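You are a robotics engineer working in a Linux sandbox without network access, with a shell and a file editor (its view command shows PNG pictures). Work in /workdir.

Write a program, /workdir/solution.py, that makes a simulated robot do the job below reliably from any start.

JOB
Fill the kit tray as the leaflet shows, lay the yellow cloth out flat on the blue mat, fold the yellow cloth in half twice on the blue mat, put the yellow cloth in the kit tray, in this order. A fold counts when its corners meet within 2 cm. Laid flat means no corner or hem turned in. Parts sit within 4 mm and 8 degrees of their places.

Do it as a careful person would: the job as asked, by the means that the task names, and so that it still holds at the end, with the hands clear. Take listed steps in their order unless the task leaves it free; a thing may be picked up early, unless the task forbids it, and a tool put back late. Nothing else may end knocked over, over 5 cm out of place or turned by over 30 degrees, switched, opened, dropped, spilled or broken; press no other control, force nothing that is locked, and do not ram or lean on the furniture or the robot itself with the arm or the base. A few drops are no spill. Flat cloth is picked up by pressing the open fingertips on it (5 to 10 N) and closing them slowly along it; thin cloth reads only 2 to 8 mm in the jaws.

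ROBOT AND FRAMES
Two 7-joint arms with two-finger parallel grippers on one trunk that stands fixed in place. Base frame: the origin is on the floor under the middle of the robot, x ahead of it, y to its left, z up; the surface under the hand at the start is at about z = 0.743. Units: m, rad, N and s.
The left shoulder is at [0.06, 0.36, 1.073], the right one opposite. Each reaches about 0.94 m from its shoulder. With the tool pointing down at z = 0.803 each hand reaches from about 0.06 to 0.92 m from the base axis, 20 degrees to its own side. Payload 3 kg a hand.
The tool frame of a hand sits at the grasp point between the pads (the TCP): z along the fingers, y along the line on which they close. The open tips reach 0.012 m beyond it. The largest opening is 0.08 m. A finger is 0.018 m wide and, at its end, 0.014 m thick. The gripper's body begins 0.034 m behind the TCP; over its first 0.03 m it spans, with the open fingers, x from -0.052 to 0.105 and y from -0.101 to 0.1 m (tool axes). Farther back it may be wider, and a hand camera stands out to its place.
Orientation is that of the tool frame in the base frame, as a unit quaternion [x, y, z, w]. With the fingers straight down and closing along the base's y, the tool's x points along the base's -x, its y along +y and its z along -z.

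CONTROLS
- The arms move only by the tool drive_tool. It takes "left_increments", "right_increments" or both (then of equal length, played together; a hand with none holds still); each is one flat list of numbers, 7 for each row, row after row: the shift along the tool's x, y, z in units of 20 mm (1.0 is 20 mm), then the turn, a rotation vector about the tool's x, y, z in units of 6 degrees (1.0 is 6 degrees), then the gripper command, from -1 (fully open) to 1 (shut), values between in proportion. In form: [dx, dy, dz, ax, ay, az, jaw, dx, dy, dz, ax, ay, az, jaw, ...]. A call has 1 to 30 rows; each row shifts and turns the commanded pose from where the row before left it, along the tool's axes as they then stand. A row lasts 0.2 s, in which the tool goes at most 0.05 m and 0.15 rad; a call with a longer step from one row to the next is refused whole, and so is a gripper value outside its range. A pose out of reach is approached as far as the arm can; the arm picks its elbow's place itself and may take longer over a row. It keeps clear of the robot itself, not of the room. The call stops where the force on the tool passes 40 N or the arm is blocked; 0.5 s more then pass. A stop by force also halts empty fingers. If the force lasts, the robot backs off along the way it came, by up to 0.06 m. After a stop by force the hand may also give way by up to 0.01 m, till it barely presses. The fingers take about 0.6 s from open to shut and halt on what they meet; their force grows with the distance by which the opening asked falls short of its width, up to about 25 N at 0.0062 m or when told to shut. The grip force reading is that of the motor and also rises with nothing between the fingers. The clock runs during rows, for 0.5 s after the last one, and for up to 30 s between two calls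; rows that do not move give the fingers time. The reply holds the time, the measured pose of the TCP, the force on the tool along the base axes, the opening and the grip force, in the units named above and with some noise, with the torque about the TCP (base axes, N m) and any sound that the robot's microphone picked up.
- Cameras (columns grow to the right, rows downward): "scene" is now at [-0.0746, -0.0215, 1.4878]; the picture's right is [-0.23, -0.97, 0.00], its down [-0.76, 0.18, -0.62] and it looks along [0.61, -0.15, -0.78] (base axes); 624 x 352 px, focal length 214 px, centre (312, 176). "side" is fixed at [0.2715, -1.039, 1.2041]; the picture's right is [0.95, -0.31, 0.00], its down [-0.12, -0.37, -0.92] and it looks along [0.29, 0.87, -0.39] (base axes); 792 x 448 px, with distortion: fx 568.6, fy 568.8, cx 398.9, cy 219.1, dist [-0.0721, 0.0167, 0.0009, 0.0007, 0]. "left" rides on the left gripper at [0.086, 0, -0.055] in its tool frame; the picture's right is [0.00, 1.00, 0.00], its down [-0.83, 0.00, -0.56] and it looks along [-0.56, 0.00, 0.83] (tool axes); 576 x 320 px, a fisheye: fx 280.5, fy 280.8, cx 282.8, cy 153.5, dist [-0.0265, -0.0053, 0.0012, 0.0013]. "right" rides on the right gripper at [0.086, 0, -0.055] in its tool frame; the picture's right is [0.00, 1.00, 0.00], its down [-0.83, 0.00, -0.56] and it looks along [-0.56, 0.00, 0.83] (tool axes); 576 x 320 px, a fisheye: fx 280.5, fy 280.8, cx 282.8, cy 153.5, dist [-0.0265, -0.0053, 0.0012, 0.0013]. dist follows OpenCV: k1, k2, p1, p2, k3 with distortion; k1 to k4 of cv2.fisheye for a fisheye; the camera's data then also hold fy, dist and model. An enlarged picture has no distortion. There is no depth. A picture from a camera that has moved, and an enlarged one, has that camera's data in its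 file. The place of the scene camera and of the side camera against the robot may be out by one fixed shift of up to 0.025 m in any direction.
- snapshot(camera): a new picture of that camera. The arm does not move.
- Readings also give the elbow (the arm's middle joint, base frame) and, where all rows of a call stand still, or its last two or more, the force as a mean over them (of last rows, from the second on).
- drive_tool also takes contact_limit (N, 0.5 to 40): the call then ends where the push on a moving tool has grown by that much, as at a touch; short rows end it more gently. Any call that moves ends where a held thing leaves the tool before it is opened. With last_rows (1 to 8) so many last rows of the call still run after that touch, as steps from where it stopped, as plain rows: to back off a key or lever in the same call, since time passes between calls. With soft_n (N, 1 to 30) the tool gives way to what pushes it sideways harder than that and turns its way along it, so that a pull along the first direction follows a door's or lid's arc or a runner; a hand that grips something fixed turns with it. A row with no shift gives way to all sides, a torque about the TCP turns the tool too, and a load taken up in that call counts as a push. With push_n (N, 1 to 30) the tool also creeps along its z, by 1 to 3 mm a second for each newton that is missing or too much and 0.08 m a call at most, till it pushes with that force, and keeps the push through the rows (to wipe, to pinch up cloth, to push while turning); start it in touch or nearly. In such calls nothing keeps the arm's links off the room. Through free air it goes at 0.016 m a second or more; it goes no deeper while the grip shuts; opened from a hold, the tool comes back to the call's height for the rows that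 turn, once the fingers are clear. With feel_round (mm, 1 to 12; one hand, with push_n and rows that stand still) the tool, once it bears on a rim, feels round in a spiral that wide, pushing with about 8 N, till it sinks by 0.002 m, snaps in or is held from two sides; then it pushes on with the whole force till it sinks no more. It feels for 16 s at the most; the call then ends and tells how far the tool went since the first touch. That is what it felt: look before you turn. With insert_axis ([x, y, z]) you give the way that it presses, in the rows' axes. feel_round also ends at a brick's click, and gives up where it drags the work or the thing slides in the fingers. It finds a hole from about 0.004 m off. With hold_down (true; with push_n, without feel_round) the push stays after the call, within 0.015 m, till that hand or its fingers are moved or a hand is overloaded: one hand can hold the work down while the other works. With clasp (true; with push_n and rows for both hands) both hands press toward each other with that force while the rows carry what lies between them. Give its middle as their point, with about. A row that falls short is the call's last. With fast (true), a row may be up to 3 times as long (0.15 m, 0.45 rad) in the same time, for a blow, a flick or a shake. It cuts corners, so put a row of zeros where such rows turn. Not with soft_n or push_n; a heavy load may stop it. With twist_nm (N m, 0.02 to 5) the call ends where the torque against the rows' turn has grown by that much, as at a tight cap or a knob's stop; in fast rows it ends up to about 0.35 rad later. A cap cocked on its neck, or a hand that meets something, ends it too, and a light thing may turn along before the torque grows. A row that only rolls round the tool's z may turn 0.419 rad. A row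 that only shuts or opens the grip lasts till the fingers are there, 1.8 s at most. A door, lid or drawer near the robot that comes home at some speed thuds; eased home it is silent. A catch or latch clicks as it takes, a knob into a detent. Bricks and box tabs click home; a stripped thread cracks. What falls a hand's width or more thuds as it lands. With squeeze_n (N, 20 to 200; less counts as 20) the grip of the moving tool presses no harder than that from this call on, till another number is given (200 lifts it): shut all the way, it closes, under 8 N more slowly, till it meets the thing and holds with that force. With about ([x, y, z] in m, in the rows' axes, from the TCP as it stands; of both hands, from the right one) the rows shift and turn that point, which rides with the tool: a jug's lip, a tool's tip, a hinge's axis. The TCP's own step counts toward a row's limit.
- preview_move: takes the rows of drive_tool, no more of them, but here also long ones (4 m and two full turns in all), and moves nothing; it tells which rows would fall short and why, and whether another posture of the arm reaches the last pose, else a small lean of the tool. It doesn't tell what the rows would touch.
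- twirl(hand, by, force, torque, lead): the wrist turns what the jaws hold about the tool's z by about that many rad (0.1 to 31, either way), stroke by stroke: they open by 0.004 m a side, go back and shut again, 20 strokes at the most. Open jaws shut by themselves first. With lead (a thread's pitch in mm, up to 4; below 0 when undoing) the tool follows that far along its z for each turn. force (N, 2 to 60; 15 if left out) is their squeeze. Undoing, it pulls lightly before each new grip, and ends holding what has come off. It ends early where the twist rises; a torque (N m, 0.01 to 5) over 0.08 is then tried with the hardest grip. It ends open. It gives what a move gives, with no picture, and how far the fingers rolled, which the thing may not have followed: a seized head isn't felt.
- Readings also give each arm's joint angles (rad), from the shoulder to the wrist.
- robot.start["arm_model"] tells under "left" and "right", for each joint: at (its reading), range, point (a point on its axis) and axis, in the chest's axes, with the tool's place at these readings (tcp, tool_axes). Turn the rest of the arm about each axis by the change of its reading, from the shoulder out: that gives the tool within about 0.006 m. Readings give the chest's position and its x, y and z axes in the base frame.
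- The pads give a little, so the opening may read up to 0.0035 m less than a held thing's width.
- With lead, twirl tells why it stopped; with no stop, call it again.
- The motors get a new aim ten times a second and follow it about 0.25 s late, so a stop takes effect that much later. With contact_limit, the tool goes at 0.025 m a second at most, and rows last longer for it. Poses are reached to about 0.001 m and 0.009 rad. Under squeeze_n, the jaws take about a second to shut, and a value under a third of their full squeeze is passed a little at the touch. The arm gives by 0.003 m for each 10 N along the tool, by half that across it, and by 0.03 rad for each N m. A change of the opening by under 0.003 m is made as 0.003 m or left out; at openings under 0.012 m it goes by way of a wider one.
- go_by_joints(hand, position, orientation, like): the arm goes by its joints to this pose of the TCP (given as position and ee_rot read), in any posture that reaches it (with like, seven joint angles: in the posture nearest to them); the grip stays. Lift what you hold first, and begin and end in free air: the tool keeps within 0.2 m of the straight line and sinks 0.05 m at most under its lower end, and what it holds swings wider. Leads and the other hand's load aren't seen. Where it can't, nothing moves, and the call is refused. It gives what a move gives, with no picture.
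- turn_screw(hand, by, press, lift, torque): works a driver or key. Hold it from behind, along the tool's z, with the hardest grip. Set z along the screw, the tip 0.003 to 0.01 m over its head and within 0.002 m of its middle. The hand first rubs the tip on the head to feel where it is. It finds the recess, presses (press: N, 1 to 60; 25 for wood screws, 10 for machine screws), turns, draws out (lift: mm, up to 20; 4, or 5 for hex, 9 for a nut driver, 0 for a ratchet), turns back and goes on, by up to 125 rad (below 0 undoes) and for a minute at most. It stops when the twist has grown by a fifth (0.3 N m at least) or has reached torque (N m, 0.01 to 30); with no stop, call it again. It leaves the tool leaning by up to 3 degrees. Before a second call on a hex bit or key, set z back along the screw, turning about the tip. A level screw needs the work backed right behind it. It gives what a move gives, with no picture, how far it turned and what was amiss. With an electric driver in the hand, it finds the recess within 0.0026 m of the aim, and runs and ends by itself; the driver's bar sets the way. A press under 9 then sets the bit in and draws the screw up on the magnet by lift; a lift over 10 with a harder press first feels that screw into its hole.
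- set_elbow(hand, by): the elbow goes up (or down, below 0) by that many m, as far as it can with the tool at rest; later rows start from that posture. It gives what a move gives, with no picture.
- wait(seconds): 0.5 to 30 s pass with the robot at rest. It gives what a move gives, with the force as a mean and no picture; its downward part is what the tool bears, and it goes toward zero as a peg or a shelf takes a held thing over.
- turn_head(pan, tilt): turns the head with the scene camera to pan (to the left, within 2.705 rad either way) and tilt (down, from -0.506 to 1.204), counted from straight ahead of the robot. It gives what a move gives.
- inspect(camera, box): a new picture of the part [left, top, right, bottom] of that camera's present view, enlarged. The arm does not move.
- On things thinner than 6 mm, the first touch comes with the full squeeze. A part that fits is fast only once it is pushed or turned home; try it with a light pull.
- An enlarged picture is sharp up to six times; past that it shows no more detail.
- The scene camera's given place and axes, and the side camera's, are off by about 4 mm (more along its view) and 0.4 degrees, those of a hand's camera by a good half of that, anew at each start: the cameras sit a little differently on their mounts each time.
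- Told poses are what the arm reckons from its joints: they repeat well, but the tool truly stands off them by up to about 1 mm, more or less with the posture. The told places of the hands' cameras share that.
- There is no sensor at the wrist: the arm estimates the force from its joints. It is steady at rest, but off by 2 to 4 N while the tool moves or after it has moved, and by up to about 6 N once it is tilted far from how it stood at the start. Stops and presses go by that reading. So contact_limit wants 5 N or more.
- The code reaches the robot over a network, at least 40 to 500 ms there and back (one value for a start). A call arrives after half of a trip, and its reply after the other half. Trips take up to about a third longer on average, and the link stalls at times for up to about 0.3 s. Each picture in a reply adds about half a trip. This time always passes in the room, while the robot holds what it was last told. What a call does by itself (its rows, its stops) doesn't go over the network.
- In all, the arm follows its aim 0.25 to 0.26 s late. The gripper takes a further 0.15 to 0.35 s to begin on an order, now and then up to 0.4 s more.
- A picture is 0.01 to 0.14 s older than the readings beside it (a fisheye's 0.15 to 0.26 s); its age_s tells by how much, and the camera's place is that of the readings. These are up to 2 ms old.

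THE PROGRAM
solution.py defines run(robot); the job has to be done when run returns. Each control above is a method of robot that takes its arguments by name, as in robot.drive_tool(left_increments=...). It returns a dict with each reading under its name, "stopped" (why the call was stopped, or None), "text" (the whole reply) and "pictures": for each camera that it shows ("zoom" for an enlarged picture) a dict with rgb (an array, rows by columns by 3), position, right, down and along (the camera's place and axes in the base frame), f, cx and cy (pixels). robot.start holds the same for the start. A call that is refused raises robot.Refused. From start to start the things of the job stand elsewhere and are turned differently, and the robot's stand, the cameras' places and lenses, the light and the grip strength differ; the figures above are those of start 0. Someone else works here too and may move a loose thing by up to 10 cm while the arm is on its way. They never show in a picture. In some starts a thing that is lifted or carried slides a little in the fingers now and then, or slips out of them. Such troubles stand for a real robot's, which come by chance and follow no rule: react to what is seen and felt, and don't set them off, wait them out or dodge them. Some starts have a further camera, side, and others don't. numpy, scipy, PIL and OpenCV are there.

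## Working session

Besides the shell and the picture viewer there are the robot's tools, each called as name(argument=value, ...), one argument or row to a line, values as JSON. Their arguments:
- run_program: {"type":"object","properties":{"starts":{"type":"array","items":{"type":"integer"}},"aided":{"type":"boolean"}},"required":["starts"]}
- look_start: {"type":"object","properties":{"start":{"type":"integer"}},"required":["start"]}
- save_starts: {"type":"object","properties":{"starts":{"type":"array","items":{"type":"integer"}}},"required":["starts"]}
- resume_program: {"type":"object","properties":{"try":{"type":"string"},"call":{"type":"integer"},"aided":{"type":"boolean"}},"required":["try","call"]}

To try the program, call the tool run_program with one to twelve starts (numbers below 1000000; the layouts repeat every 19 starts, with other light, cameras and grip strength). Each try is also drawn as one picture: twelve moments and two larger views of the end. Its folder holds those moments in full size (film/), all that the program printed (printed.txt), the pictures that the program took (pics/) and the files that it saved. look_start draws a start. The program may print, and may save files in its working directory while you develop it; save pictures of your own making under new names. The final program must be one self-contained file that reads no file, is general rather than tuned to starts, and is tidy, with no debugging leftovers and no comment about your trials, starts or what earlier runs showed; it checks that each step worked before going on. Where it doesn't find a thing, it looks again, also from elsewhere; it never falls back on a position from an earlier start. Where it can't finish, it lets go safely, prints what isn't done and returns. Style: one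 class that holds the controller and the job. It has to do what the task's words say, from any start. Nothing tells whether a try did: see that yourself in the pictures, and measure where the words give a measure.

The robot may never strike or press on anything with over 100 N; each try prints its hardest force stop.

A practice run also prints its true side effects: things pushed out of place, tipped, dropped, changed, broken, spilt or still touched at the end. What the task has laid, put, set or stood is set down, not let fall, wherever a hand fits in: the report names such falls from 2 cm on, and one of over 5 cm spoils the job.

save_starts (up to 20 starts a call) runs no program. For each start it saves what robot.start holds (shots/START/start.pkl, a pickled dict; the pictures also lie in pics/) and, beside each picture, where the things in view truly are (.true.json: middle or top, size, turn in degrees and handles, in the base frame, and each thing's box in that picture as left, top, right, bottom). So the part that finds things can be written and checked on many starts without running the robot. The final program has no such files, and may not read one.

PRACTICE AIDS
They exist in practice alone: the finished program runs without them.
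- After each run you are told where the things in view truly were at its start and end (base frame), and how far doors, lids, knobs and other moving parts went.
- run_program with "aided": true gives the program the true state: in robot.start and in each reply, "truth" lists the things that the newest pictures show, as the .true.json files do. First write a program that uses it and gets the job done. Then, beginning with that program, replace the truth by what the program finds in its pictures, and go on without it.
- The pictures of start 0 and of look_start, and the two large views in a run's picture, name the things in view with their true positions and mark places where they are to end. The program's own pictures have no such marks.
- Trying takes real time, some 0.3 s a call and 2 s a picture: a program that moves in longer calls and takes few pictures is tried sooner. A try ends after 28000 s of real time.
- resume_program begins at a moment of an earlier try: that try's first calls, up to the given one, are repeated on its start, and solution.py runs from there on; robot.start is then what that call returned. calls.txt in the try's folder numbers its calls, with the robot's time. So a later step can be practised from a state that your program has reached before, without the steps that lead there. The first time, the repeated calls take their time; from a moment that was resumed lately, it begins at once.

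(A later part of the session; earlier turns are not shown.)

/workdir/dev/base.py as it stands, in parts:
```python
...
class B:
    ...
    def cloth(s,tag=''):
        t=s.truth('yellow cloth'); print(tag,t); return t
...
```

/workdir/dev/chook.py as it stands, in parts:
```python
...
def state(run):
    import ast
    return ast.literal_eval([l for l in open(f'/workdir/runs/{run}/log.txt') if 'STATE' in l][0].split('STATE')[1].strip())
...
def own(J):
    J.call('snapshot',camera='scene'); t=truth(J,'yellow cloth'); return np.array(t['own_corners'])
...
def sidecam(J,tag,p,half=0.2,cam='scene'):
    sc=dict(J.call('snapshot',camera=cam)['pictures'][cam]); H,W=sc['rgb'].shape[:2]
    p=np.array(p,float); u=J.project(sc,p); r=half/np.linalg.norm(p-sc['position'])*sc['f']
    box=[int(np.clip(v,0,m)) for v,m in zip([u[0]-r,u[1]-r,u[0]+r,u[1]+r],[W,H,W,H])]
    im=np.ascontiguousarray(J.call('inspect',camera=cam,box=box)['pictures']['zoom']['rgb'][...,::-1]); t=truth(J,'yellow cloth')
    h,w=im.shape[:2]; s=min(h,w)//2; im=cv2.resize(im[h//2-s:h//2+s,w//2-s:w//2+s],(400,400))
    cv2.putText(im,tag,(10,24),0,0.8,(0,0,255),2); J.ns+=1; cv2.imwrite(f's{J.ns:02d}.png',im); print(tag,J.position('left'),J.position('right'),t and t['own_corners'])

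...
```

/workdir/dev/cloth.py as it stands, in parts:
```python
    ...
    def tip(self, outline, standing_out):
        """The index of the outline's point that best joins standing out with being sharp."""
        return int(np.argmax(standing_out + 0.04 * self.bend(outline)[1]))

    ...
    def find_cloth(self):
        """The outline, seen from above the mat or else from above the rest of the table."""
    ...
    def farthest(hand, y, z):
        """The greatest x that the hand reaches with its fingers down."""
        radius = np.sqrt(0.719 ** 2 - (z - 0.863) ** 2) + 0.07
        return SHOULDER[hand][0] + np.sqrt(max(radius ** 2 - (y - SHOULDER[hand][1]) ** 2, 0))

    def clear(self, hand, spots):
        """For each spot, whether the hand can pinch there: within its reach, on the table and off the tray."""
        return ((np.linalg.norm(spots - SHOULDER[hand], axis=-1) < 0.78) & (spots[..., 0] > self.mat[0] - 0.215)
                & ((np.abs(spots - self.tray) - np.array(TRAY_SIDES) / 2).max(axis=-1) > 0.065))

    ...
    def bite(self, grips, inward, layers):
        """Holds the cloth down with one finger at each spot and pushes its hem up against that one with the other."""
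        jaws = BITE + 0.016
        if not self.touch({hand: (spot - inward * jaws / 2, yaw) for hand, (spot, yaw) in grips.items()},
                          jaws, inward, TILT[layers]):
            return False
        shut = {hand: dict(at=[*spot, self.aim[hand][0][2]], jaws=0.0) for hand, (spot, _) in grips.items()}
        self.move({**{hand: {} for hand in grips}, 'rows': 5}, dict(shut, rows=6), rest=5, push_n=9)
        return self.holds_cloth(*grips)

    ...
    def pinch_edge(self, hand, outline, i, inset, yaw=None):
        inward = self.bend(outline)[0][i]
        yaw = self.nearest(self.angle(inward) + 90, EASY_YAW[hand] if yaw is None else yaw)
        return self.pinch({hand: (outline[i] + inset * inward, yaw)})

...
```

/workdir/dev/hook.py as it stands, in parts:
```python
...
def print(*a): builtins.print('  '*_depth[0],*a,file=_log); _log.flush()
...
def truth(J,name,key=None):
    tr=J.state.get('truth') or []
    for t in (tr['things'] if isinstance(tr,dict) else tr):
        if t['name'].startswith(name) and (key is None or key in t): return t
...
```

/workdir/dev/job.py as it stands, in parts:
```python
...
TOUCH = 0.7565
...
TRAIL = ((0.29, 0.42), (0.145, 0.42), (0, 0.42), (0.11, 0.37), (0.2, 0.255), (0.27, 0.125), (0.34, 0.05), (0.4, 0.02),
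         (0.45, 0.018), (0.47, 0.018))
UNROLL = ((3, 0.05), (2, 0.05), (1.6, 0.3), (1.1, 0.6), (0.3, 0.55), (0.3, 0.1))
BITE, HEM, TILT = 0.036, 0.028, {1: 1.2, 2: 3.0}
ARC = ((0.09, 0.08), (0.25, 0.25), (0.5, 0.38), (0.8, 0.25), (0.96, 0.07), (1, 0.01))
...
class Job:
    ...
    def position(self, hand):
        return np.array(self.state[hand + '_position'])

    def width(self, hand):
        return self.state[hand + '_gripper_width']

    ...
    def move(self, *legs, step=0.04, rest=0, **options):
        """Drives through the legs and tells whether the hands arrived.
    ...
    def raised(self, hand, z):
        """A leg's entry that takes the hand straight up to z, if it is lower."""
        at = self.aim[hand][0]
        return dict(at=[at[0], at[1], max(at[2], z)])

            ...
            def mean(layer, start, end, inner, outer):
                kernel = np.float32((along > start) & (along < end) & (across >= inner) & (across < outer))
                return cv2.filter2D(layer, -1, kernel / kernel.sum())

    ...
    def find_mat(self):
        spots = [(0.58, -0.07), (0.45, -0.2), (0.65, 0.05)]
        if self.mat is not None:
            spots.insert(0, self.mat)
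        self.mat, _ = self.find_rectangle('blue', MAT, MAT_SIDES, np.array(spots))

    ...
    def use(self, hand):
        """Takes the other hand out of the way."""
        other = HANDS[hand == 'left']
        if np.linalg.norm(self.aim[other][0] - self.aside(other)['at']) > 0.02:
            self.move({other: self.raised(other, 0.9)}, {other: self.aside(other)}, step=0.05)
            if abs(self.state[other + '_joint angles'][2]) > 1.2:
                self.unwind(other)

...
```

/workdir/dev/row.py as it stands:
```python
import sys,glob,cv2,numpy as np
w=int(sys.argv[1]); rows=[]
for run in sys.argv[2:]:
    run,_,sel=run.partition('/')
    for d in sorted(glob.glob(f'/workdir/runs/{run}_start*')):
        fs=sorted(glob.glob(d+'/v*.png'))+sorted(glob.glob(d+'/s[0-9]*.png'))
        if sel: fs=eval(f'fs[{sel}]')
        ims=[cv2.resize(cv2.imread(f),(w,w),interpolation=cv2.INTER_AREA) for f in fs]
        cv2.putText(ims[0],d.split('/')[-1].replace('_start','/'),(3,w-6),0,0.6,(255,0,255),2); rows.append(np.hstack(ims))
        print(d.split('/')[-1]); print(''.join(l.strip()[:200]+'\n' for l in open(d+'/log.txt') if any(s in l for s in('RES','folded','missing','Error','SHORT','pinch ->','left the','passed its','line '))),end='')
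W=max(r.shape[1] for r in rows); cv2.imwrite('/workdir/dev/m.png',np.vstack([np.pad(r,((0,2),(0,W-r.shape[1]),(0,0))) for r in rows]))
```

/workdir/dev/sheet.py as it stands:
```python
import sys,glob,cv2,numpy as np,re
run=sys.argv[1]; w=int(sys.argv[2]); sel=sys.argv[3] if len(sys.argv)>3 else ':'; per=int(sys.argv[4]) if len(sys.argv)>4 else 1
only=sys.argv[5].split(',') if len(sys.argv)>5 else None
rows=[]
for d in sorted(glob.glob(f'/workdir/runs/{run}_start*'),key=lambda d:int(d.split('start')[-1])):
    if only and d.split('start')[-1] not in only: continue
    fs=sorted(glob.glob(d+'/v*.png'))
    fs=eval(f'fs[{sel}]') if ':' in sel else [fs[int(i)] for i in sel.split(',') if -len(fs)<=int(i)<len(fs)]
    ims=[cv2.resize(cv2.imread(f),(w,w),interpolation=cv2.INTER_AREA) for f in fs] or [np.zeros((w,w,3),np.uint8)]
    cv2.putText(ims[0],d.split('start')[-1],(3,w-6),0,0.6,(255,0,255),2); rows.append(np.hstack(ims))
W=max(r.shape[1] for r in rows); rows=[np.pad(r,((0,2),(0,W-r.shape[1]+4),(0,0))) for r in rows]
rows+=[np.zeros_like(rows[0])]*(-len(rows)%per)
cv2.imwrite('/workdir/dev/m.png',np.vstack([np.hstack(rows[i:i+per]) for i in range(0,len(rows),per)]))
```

View /workdir/dev/m.png

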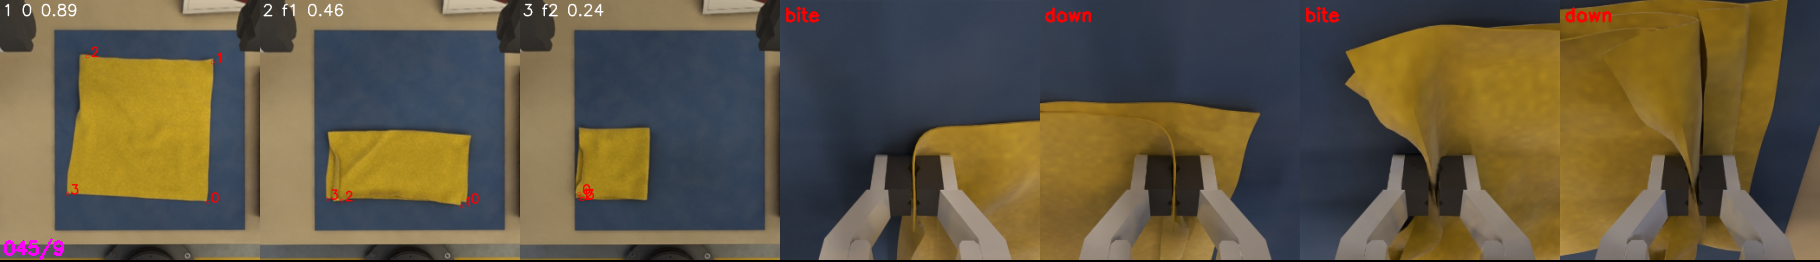

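```bash
cd /workdir; sed -i 's/^BITE, HEM, TILT = 0.036, 0.028,/BITE, HEM, TILT = 0.036, 0.036,/' dev/job.py; sed -i 's/dict(shut, rows=6), rest=5, push_n=9/dict(shut, rows=6), rest=7, push_n=9/' dev/cloth.py; python3 dev/sheet.py 038 200 0:9 1 0,11,6,14,1; grep -E '~|pinch ->|VIEW' runs/038_start11/log.txt | sed -n 3,40p | cut -c1-170
```

```text
   VIEW 1  c=22 area 0.207 (0.22, [86, 104, 158, 171, 244, 94], 0.802) j3 0.154 0.386
   VIEW 2  c=25 area 0.200 (0.22, [86, 104, 158, 171, 244, 94], 0.802) j3 0.464 0.0
     ~ 27 {'push_n': 9}  l[0.6586, 0.2467, 0.7578] F[3.1, -0.6, 9.0] w0.0083
     pinch -> True [0.0046]
     VIEW 3  c=33 area 0.226 (0.27, [62, 83, 172, 179, 233, 118], 0.792) j3 0.456 0.454
     ~ 38 {'push_n': 9}  l[0.5022, 0.1054, 0.7547] F[0.5, 0.8, 9.7] w0.0
     pinch -> False [0.0]
   VIEW 4 un c=44 area 0.216 (0.29, [66, 70, 171, 188, 237, 124], 0.791) j3 0.799 0.382
   VIEW 5 un c=47 area 0.259 (0.29, [66, 70, 171, 188, 237, 124], 0.791) j3 1.616 -0.003
     ~ 49 {'push_n': 9}  l[0.4839, 0.3175, 0.7548] F[1.5, -0.7, 9.1] w0.0046
     pinch -> True [0.0036]
     VIEW 6 un c=55 area 0.208 (0.23, [68, 116, 174, 127, 241, 65], 0.8) j3 0.604 0.452
     ~ 60 {'push_n': 9}  l[0.4628, 0.1039, 0.7536] F[1.3, -2.2, 8.5] w0.0017
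     pinch -> False [0.0]
   VIEW 7 un c=66 area 0.188 (0.26, [70, 114, 171, 130, 240, 62], 0.803) j3 0.4 0.374
   VIEW 8 un c=69 area 0.224 (0.26, [70, 114, 171, 130, 240, 62], 0.803) j3 0.794 -0.012
     ~ 71 {'push_n': 9}  l[0.455, 0.1081, 0.7536] F[1.6, 1.5, 10.9] w0.0
     pinch -> False [0.0]
   VIEW 9 un c=77 area 0.187 (0.25, [69, 110, 167, 129, 236, 62], 0.803) j3 0.379 0.358
   VIEW 10 un c=80 area 0.220 (0.25, [69, 110, 167, 129, 236, 62], 0.803) j3 0.757 -0.023
     ~ 82 {'push_n': 9}  l[0.4567, 0.1109, 0.7538] F[1.1, -1.2, 6.2] w0.0
     pinch -> False [0.0]
   VIEW 11 un c=88 area 0.189 (0.25, [66, 108, 163, 126, 230, 61], 0.802) j3 0.356 0.347
   VIEW 12 un c=91 area 0.223 (0.25, [66, 108, 163, 126, 230, 61], 0.802) j3 0.723 -0.033
     ~ 93 {'push_n': 9}  l[0.4565, 0.112, 0.7536] F[3.1, -0.8, 9.4] w0.0
     pinch -> False [0.0]
   VIEW 13 un c=99 area 0.191 (0.26, [66, 108, 163, 125, 229, 61], 0.8) j3 0.351 0.335
   VIEW 14 un c=102 area 0.224 (0.26, [66, 108, 163, 125, 229, 61], 0.8) j3 0.686 -0.044
     ~ 104 {'push_n': 9}  l[0.4554, 0.1118, 0.7535] F[2.2, 0.4, 8.7] w0.0007
     pinch -> False [0.0003]
   VIEW 15 un c=110 area 0.194 (0.25, [64, 111, 167, 123, 231, 61], 0.799) j3 0.34 0.326
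   VIEW 16 un c=113 area 0.227 (0.25, [64, 111, 167, 123, 231, 61], 0.799) j3 0.674 -0.045
     ~ 115 {'push_n': 9}  l[0.4518, 0.1088, 0.7537] F[1.3, -0.7, 4.5] w0.0007
     pinch -> False [0.0003]
   VIEW 17 un c=121 area 0.196 (0.26, [64, 112, 168, 123, 232, 61], 0.799) j3 0.325 0.319
   VIEW 18 un c=124 area 0.229 (0.26, [64, 112, 168, 123, 232, 61], 0.799) j3 0.696 -0.052
     ~ 126 {'push_n': 9}  l[0.4514, 0.1088, 0.7538] F[1.9, 1.7, 7.7] w0.0
     pinch -> False [0.0]
```

View /workdir/dev/m.png

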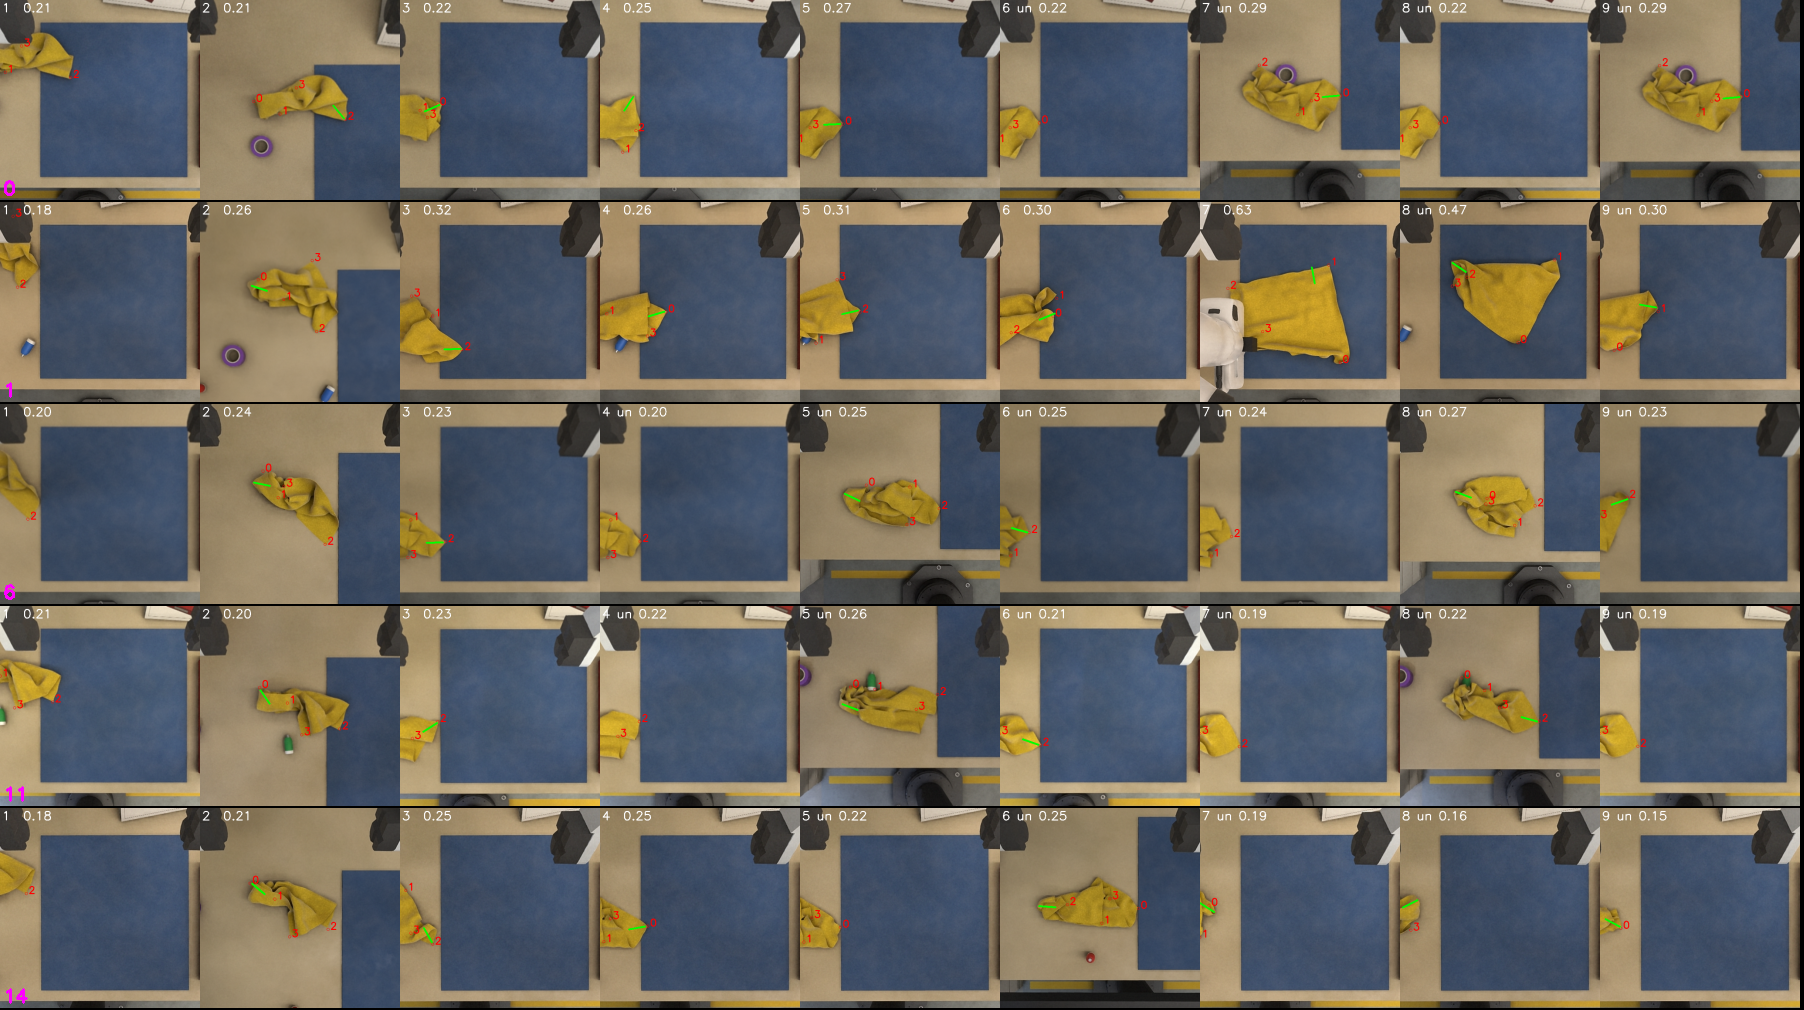

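```bash
cd /workdir; cat > dev/mk.sh <<'E'
cd /workdir/dev; cat job.py cloth.py hook.py chook.py fx.py $1.py > /workdir/solution.py; python3 -m py_compile /workdir/solution.py
E
cat > dev/d4.py <<'E'
def hang(J,tag):
    p=J.position('left'); sidecam(J,tag,p-[0,0,0.18],0.26); k=np.array(truth(J,'yellow cloth')['own_corners'])
    print('RES',tag,'w',J.width('left'),'drop',np.round((p[2]-k[:,2])*1000),'dist',np.round(np.linalg.norm(k-p,axis=1)*1000))
def dev(J):
    J.use('right'); J.find_mat(); J.tray=J.mat+[-0.03,-0.345]; J.tray_turn=0
    o=J.find_cloth(); i=J.tip(o,np.linalg.norm(o-o.mean(axis=0),axis=1)+J.clear('left',o)); J.use('left')
    if not J.pinch_edge('left',o,i,0.025): return
    P=np.array([0.58,0.08,1.19]); L=lambda d,**k:dict({'left':dict(at=P+d)},**k)
    J.move({'left':J.raised('left',1.0)},{'left':dict(at=P,yaw=-90)},step=0.05,rest=5); hang(J,'hang')
    J.move(*[L([0,0,s*0.07],rows=1) for s in (1,-1,1,-1,1,-1,1,-1,0)],fast=True,rest=6); hang(J,'updown')
    J.move(*[L([0,s*0.07,0],rows=1) for s in (1,-1,1,-1,1,-1,1,-1,0)],fast=True,rest=10); hang(J,'side1')
    J.move(*[L([0,s*0.14,0],rows=1) for s in (1,0,-1,0,1,0,-1,0,1,0)],fast=True,rest=10); hang(J,'side2')
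E
sh dev/mk.sh d4
```

```text
(no output)
```

run_program(
  starts=[0,1,6,11,14,13],
  aided=true,
)

```text
start 0: the program ran to its end; ended at 45 s after 23 calls; force stops 0; side effects: sk cloth is still touched; picture: runs/046_start0/film.png
truly, at the start (base frame, m): green service fuse middle [0.41, 0.199, 0.765], turned 63.0 degrees; red service fuse middle [0.522, 0.177, 0.765], turned 118.0 degrees; blue service fuse middle [0.424, 0.317, 0.765], turned -141.0 degrees; yellow service fuse middle [0.505, 0.12, 0.765], turned -28.0 degrees; purple tape roll middle [0.525, 0.256, 0.749], turned 45.0 degrees; yellow cloth middle [0.716, 0.13, 0.76], its own corners [[0.717, 0.244, 0.742], [0.683, 0.173, 0.741], [0.669, -0.004, 0.744], [0.754, 0.129, 0.755]], 22% lying open; blue mat top [0.61, -0.12, 0.743], turned -90.0 degrees; kit tray top [0.54, -0.465, 0.744], turned -90.0 degrees; kit tray middle [0.58, -0.465, 0.76], turned -90.0 degrees
truly, at the end (base frame, m): green service fuse middle [0.41, 0.199, 0.765], turned 63.0 degrees; red service fuse middle [0.522, 0.177, 0.765], turned 118.0 degrees; blue service fuse middle [0.424, 0.317, 0.765], turned -141.0 degrees; yellow service fuse middle [0.505, 0.12, 0.765], turned -28.0 degrees; purple tape roll middle [0.525, 0.256, 0.749], turned 45.0 degrees; yellow cloth middle [0.587, 0.079, 1.004], its own corners [[0.577, 0.061, 0.818], [0.68, 0.1, 0.948], [0.585, 0.082, 1.163], [0.603, 0.054, 0.93]], 11% lying open; blue mat top [0.61, -0.12, 0.743], turned -90.0 degrees; kit tray top [0.54, -0.465, 0.744], turned -90.0 degrees; kit tray middle [0.58, -0.465, 0.76], turned -90.0 degrees

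start 1: the program ran to its end; ended at 52 s after 23 calls; force stops 0; side effects: sk cloth is still touched; picture: runs/046_start1/film.png
truly, at the start (base frame, m): green service fuse middle [0.555, 0.367, 0.765], turned 113.0 degrees; red service fuse middle [0.491, 0.33, 0.765], turned 99.0 degrees; blue service fuse middle [0.611, 0.164, 0.765], turned -81.0 degrees; yellow service fuse middle [0.492, 0.249, 0.765], turned -9.0 degrees; purple tape roll middle [0.579, 0.275, 0.749], turned 74.0 degrees; yellow cloth middle [0.803, 0.257, 0.758], its own corners [[0.84, 0.346, 0.741], [0.787, 0.277, 0.741], [0.7, 0.188, 0.741], [0.892, 0.2, 0.742]], 26% lying open; blue mat top [0.66, -0.07, 0.743], turned -90.0 degrees; kit tray top [0.59, -0.415, 0.744], turned -90.0 degrees; kit tray middle [0.63, -0.415, 0.76], turned -90.0 degrees
truly, at the end (base frame, m): green service fuse middle [0.555, 0.367, 0.765], turned 113.0 degrees; red service fuse middle [0.491, 0.33, 0.765], turned 99.0 degrees; blue service fuse middle [0.611, 0.164, 0.765], turned -81.0 degrees; yellow service fuse middle [0.492, 0.249, 0.765], turned -9.0 degrees; purple tape roll middle [0.579, 0.275, 0.749], turned 74.0 degrees; yellow cloth middle [0.579, 0.059, 1.067], its own corners [[0.62, 0.093, 1.142], [0.632, 0.051, 0.993], [0.563, 0.08, 0.879], [0.537, 0.023, 1.024]], 10% lying open; blue mat top [0.66, -0.07, 0.743], turned -90.0 degrees; kit tray top [0.59, -0.415, 0.744], turned -90.0 degrees; kit tray middle [0.63, -0.415, 0.76], turned -90.0 degrees

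start 6: the program ran to its end; ended at 52 s after 23 calls; force stops 0; side effects: sk cloth is still touched; picture: runs/046_start6/film.png
truly, at the start (base frame, m): green service fuse middle [0.554, 0.199, 0.765], turned 24.0 degrees; red service fuse middle [0.615, 0.169, 0.765], turned -7.0 degrees; blue service fuse middle [0.499, 0.191, 0.765], turned 0.0 degrees; yellow service fuse middle [0.533, 0.306, 0.765], turned -10.0 degrees; purple tape roll middle [0.673, 0.327, 0.749], turned 97.0 degrees; yellow cloth middle [0.746, 0.254, 0.758], its own corners [[0.816, 0.332, 0.741], [0.744, 0.291, 0.741], [0.62, 0.161, 0.74], [0.775, 0.275, 0.78]], 23% lying open; blue mat top [0.66, -0.07, 0.743], turned -90.0 degrees; kit tray top [0.59, -0.415, 0.744], turned -90.0 degrees; kit tray middle [0.63, -0.415, 0.76], turned -90.0 degrees; service kit leaflet middle [1.056, -0.248, 0.873], turned -93.0 degrees
truly, at the end (base frame, m): green service fuse middle [0.554, 0.199, 0.765], turned 24.0 degrees; red service fuse middle [0.615, 0.169, 0.765], turned -7.0 degrees; blue service fuse middle [0.499, 0.191, 0.765], turned 0.0 degrees; yellow service fuse middle [0.533, 0.306, 0.765], turned -10.0 degrees; purple tape roll middle [0.673, 0.327, 0.749], turned 97.0 degrees; yellow cloth middle [0.57, 0.101, 1.053], its own corners [[0.61, 0.058, 1.158], [0.575, 0.069, 0.967], [0.602, 0.128, 0.871], [0.558, 0.124, 0.987]], 10% lying open; blue mat top [0.66, -0.07, 0.743], turned -90.0 degrees; kit tray top [0.59, -0.415, 0.744], turned -90.0 degrees; kit tray middle [0.63, -0.415, 0.76], turned -90.0 degrees

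start 11: the program ran to its end; ended at 47 s after 23 calls; force stops 0; side effects: sk cloth is still touched; picture: runs/046_start11/film.png
truly, at the start (base frame, m): green service fuse middle [0.496, 0.135, 0.765], turned 11.0 degrees; red service fuse middle [0.49, 0.221, 0.765], turned 76.0 degrees; blue service fuse middle [0.354, 0.121, 0.765], turned 103.0 degrees; yellow service fuse middle [0.403, 0.11, 0.765], turned -31.0 degrees; purple tape roll middle [0.518, 0.352, 0.749], turned 127.0 degrees; yellow cloth middle [0.636, 0.165, 0.758], its own corners [[0.682, 0.262, 0.741], [0.64, 0.187, 0.741], [0.57, 0.045, 0.744], [0.554, 0.148, 0.741]], 22% lying open; blue mat top [0.56, -0.12, 0.743], turned -90.0 degrees; kit tray top [0.49, -0.465, 0.744], turned -90.0 degrees; kit tray middle [0.53, -0.465, 0.76], turned -90.0 degrees; service kit leaflet middle [0.881, -0.418, 0.873], turned -93.0 degrees
truly, at the end (base frame, m): green service fuse middle [0.496, 0.135, 0.765], turned 11.0 degrees; red service fuse middle [0.49, 0.221, 0.765], turned 76.0 degrees; blue service fuse middle [0.354, 0.121, 0.765], turned 103.0 degrees; yellow service fuse middle [0.403, 0.11, 0.765], turned -31.0 degrees; purple tape roll middle [0.518, 0.352, 0.749], turned 127.0 degrees; yellow cloth middle [0.578, 0.064, 1.06], its own corners [[0.594, 0.079, 1.164], [0.597, 0.081, 1.01], [0.639, 0.059, 0.887], [0.501, 0.071, 0.987]], 11% lying open; blue mat top [0.56, -0.12, 0.743], turned -90.0 degrees; kit tray top [0.49, -0.465, 0.744], turned -90.0 degrees; kit tray middle [0.53, -0.465, 0.76], turned -90.0 degrees

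start 14: the program ran to its end; ended at 46 s after 23 calls; force stops 0; side effects: sk cloth is still touched; picture: runs/046_start14/film.png
truly, at the start (base frame, m): green service fuse middle [0.336, 0.154, 0.765], turned 149.0 degrees; red service fuse middle [0.286, 0.209, 0.765], turned -110.0 degrees; blue service fuse middle [0.436, 0.285, 0.765], turned -32.0 degrees; yellow service fuse middle [0.267, 0.127, 0.765], turned 150.0 degrees; purple tape roll middle [0.411, 0.202, 0.749], turned -94.0 degrees; yellow cloth middle [0.585, 0.233, 0.759], its own corners [[0.637, 0.33, 0.741], [0.594, 0.263, 0.74], [0.512, 0.119, 0.741], [0.492, 0.223, 0.741]], 24% lying open; blue mat top [0.46, -0.12, 0.743], turned -90.0 degrees; kit tray top [0.39, -0.465, 0.744], turned -90.0 degrees; service kit leaflet middle [0.838, -0.326, 0.873], turned -79.0 degrees; kit tray middle [0.43, -0.465, 0.76], turned -90.0 degrees
truly, at the end (base frame, m): green service fuse middle [0.336, 0.154, 0.765], turned 149.0 degrees; red service fuse middle [0.286, 0.209, 0.765], turned -110.0 degrees; blue service fuse middle [0.436, 0.285, 0.765], turned -32.0 degrees; yellow service fuse middle [0.267, 0.127, 0.765], turned 150.0 degrees; purple tape roll middle [0.411, 0.202, 0.749], turned -94.0 degrees; yellow cloth middle [0.572, 0.074, 1.06], its own corners [[0.601, 0.085, 1.159], [0.608, 0.08, 1.006], [0.554, 0.048, 0.881], [0.573, 0.069, 0.973]], 10% lying open; blue mat top [0.46, -0.12, 0.743], turned -90.0 degrees; kit tray top [0.39, -0.465, 0.744], turned -90.0 degrees; kit tray middle [0.43, -0.465, 0.76], turned -90.0 degrees

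start 13: the program ran to its end; ended at 49 s after 23 calls; force stops 0; side effects: sk cloth is still touched; picture: runs/046_start13/film.png
truly, at the start (base frame, m): green service fuse middle [0.515, 0.286, 0.765], turned -145.0 degrees; red service fuse middle [0.492, 0.34, 0.765], turned 35.0 degrees; blue service fuse middle [0.385, 0.276, 0.765], turned 121.0 degrees; yellow service fuse middle [0.453, 0.168, 0.765], turned 53.0 degrees; purple tape roll middle [0.441, 0.429, 0.749], turned -129.0 degrees; yellow cloth middle [0.649, 0.293, 0.757], its own corners [[0.666, 0.39, 0.741], [0.646, 0.3, 0.741], [0.603, 0.157, 0.741], [0.578, 0.321, 0.742]], 26% lying open; blue mat top [0.56, -0.07, 0.743], turned -90.0 degrees; kit tray top [0.49, -0.415, 0.744], turned -90.0 degrees; kit tray middle [0.53, -0.415, 0.76], turned -90.0 degrees
truly, at the end (base frame, m): green service fuse middle [0.515, 0.286, 0.765], turned -145.0 degrees; red service fuse middle [0.492, 0.34, 0.765], turned 35.0 degrees; blue service fuse middle [0.385, 0.276, 0.765], turned 121.0 degrees; yellow service fuse middle [0.453, 0.168, 0.765], turned 53.0 degrees; purple tape roll middle [0.441, 0.429, 0.749], turned -129.0 degrees; yellow cloth middle [0.581, 0.063, 1.011], its own corners [[0.528, 0.057, 0.839], [0.561, 0.101, 0.88], [0.602, 0.03, 1.109], [0.604, 0.109, 1.006]], 11% lying open; blue mat top [0.56, -0.07, 0.743], turned -90.0 degrees; kit tray top [0.49, -0.415, 0.744], turned -90.0 degrees; kit tray middle [0.53, -0.415, 0.76], turned -90.0 degrees
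```

```bash
cd /workdir; python3 dev/row.py 250 046/-5:
```

```text
046_start0
pinch -> True [0.0024]
RES hang w 0.0024 drop [369. 253.  26. 250.] dist [378. 260.  26. 251.]
RES updown w 0.0024 drop [370. 255.  27. 251.] dist [378. 261.  27. 254.]
RES side1 w 0.0024 drop [372. 251.  27. 256.] dist [376. 264.  28. 260.]
RES side2 w 0.0025 drop [375. 246.  27. 261.] dist [375. 265.  28. 263.]
046_start1
pinch -> True [0.0021]
RES hang w 0.0024 drop [ 64. 192. 304. 155.] dist [ 71. 199. 307. 174.]
RES updown w 0.0021 drop [ 67. 195. 308. 158.] dist [ 72. 201. 309. 176.]
RES side1 w 0.0021 drop [ 63. 198. 310. 162.] dist [ 69. 205. 310. 176.]
RES side2 w 0.0021 drop [ 50. 199. 311. 166.] dist [ 64. 206. 311. 181.]
046_start11
pinch -> True [0.0026]
RES hang w 0.0026 drop [ 20.  79. 259. 202.] dist [ 25.  82. 263. 214.]
RES updown w 0.0026 drop [ 24. 170. 305. 201.] dist [ 28. 174. 307. 217.]
RES side1 w 0.0026 drop [ 28. 180. 304. 204.] dist [ 31. 180. 305. 217.]
RES side2 w 0.0026 drop [ 26. 179. 305. 202.] dist [ 29. 180. 309. 216.]
046_start13
pinch -> True [0.0018]
RES hang w 0.0013 drop [337. 298.  91. 180.] dist [347. 302.  98. 189.]
RES updown w 0.0013 drop [341. 301.  91. 183.] dist [350. 305.  99. 188.]
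RES side1 w 0.0013 drop [352. 308.  81. 181.] dist [354. 309. 101. 189.]
RES side2 w 0.0015 drop [347. 303.  80. 180.] dist [354. 310.  98. 186.]
046_start14
pinch -> True [0.0033]
RES hang w 0.0033 drop [ 25. 173. 309. 215.] dist [ 36. 175. 314. 215.]
RES updown w 0.0033 drop [ 26. 174. 308. 215.] dist [ 36. 176. 314. 216.]
RES side1 w 0.0033 drop [ 29. 181. 310. 218.] dist [ 37. 185. 311. 218.]
RES side2 w 0.0033 drop [ 30. 181. 312. 218.] dist [ 37. 185. 312. 218.]
046_start6
pinch -> True [0.0031]
RES hang w 0.0031 drop [ 30. 206. 319. 137.] dist [ 47. 208. 324. 139.]
RES updown w 0.0031 drop [ 31. 210. 319. 141.] dist [ 47. 212. 325. 141.]
RES side1 w 0.0031 drop [ 31. 217. 317. 197.] dist [ 48. 220. 325. 201.]
RES side2 w 0.0031 drop [ 32. 222. 318. 204.] dist [ 48. 222. 322. 208.]
```

View /workdir/dev/m.png

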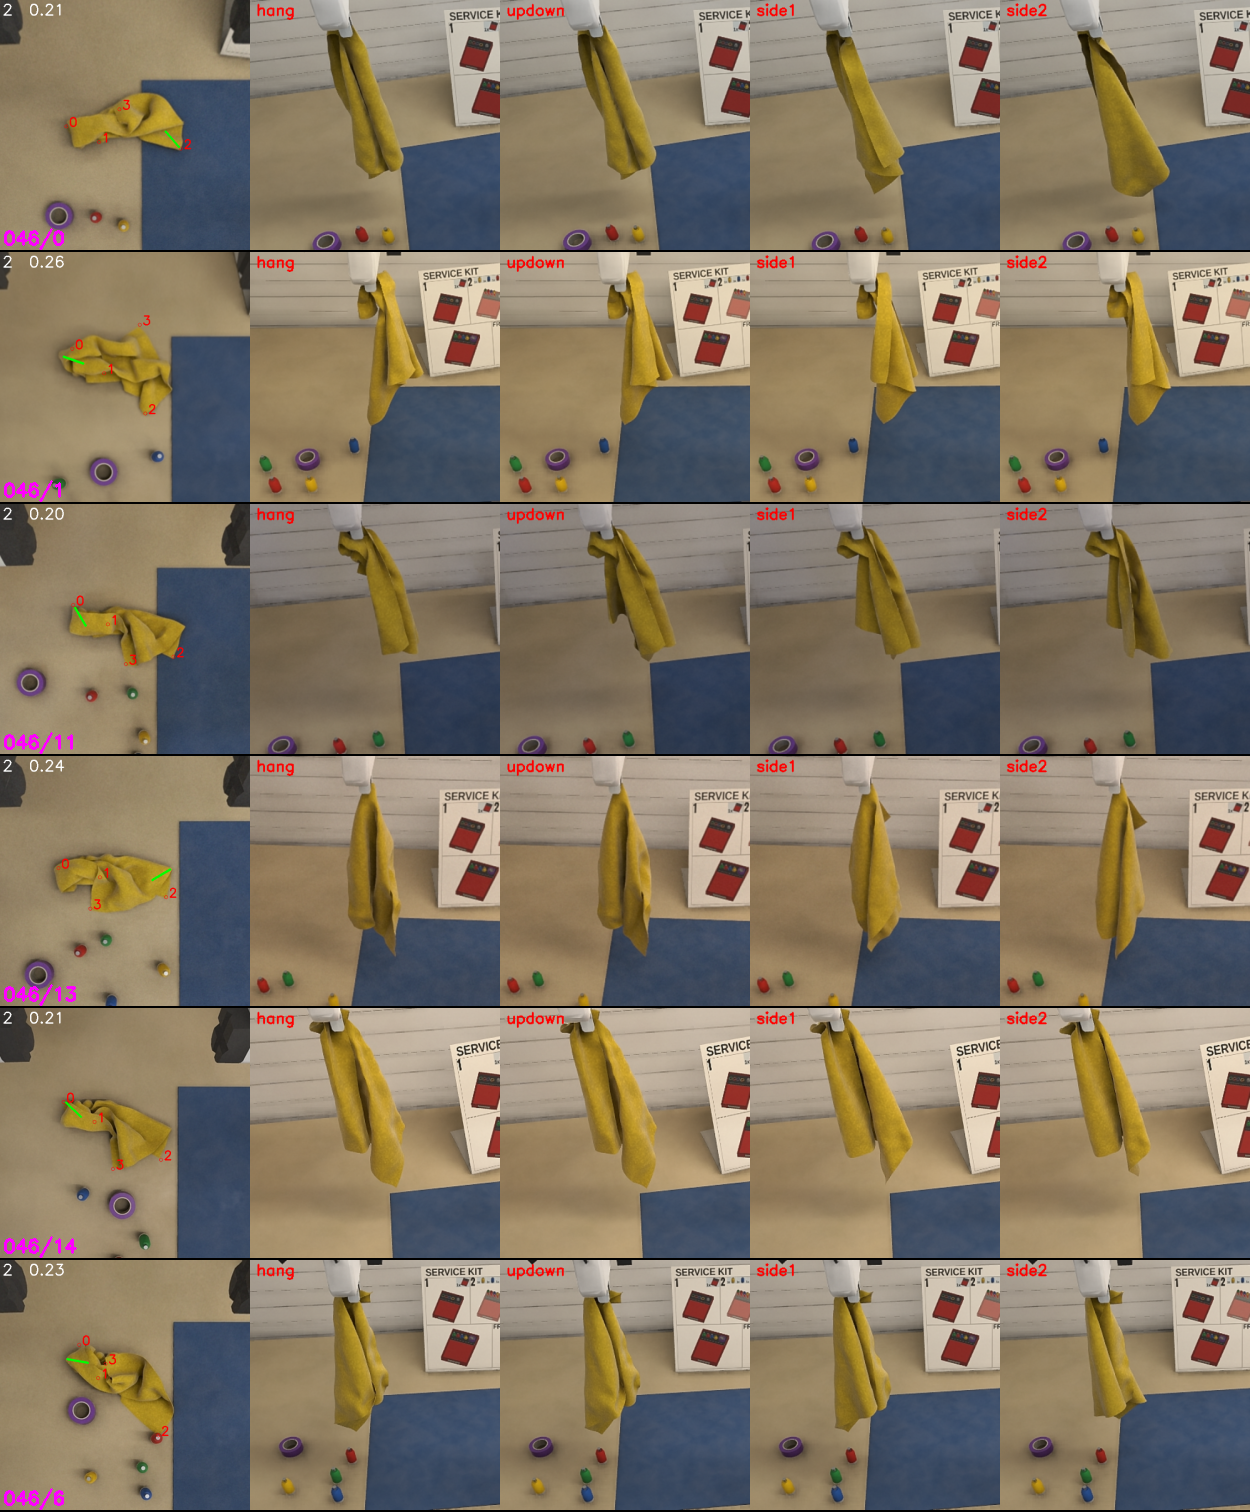

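```bash
cd /workdir; cat > dev/d4.py <<'E'
V={'cur':(TRAIL,None),
'slow':(((0,.42),(.25,.30),(.45,.13),(.58,.018)),0.04),
'fast':(((0,.42),(.13,.38),(.26,.31),(.38,.22),(.48,.11),(.56,.03),(.6,.018)),None),
'late':(((.29,.42),(.145,.42),(0,.42),(.14,.39),(.27,.31),(.38,.21),(.47,.1),(.54,.03),(.6,.018)),None),
'pump':(((0,.42),(.145,.42),(.29,.42),(.22,.42),(.11,.42),(0,.42),(.11,.37),(.2,.255),(.27,.125),(.34,.05),(.4,.02),(.47,.018)),None),
'early':(((.29,.42),(.145,.42),(0,.40),(.03,.26),(.10,.13),(.2,.03),(.3,.018),(.4,.018),(.47,.018)),None)}
def dev(J):
    J.use('right'); J.find_mat(); J.tray=J.mat+[-0.03,-0.345]; J.tray_turn=0
    o=J.find_cloth(); i=J.tip(o,np.linalg.norm(o-o.mean(axis=0),axis=1)+J.clear('left',o)); J.use('left')
    if not J.pinch_edge('left',o,i,0.025): return
    y=max(J.mat[1]-0.05,-0.15); x=np.clip(J.mat[0]+0.05,0.44,J.farthest('left',y,TOUCH+0.42))
    names=list(V); s=int(J.mat[0]*1e4)%len(names)
    for n in names[s:]+names[:s]:
        P,step=V[n]; legs=[{'left':dict(at=[x,y+a,TOUCH+h],yaw=-90)} for a,h in P]
        J.move({'left':dict(at=[x,J.position('left')[1]-0.05,1.15])},legs[0],step=0.05,rest=6); k=own(J); d=np.linalg.norm(k-J.position('left'),axis=1); c=int(np.argmax(d)); t=J.state['time']
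        if step: J.move(*legs[1:],step=step)
        else: J.move(*[dict(l,rows=1) for l in legs[1:]],fast=True)
        t=J.state['time']-t; p=J.position('left'); sidecam(J,n,p-[0,0.2,0],0.24); k=np.array(truth(J,'yellow cloth')['own_corners'])
        print('RES',n,'hang %d laid %d z%d'%(1000*d[c],1000*np.linalg.norm(k[c]-p),1000*(k[c,2]-.742)),'t %.1f rows %d'%(t,len(P)-1))
E
sh dev/mk.sh d4
```

```text
(no output)
```

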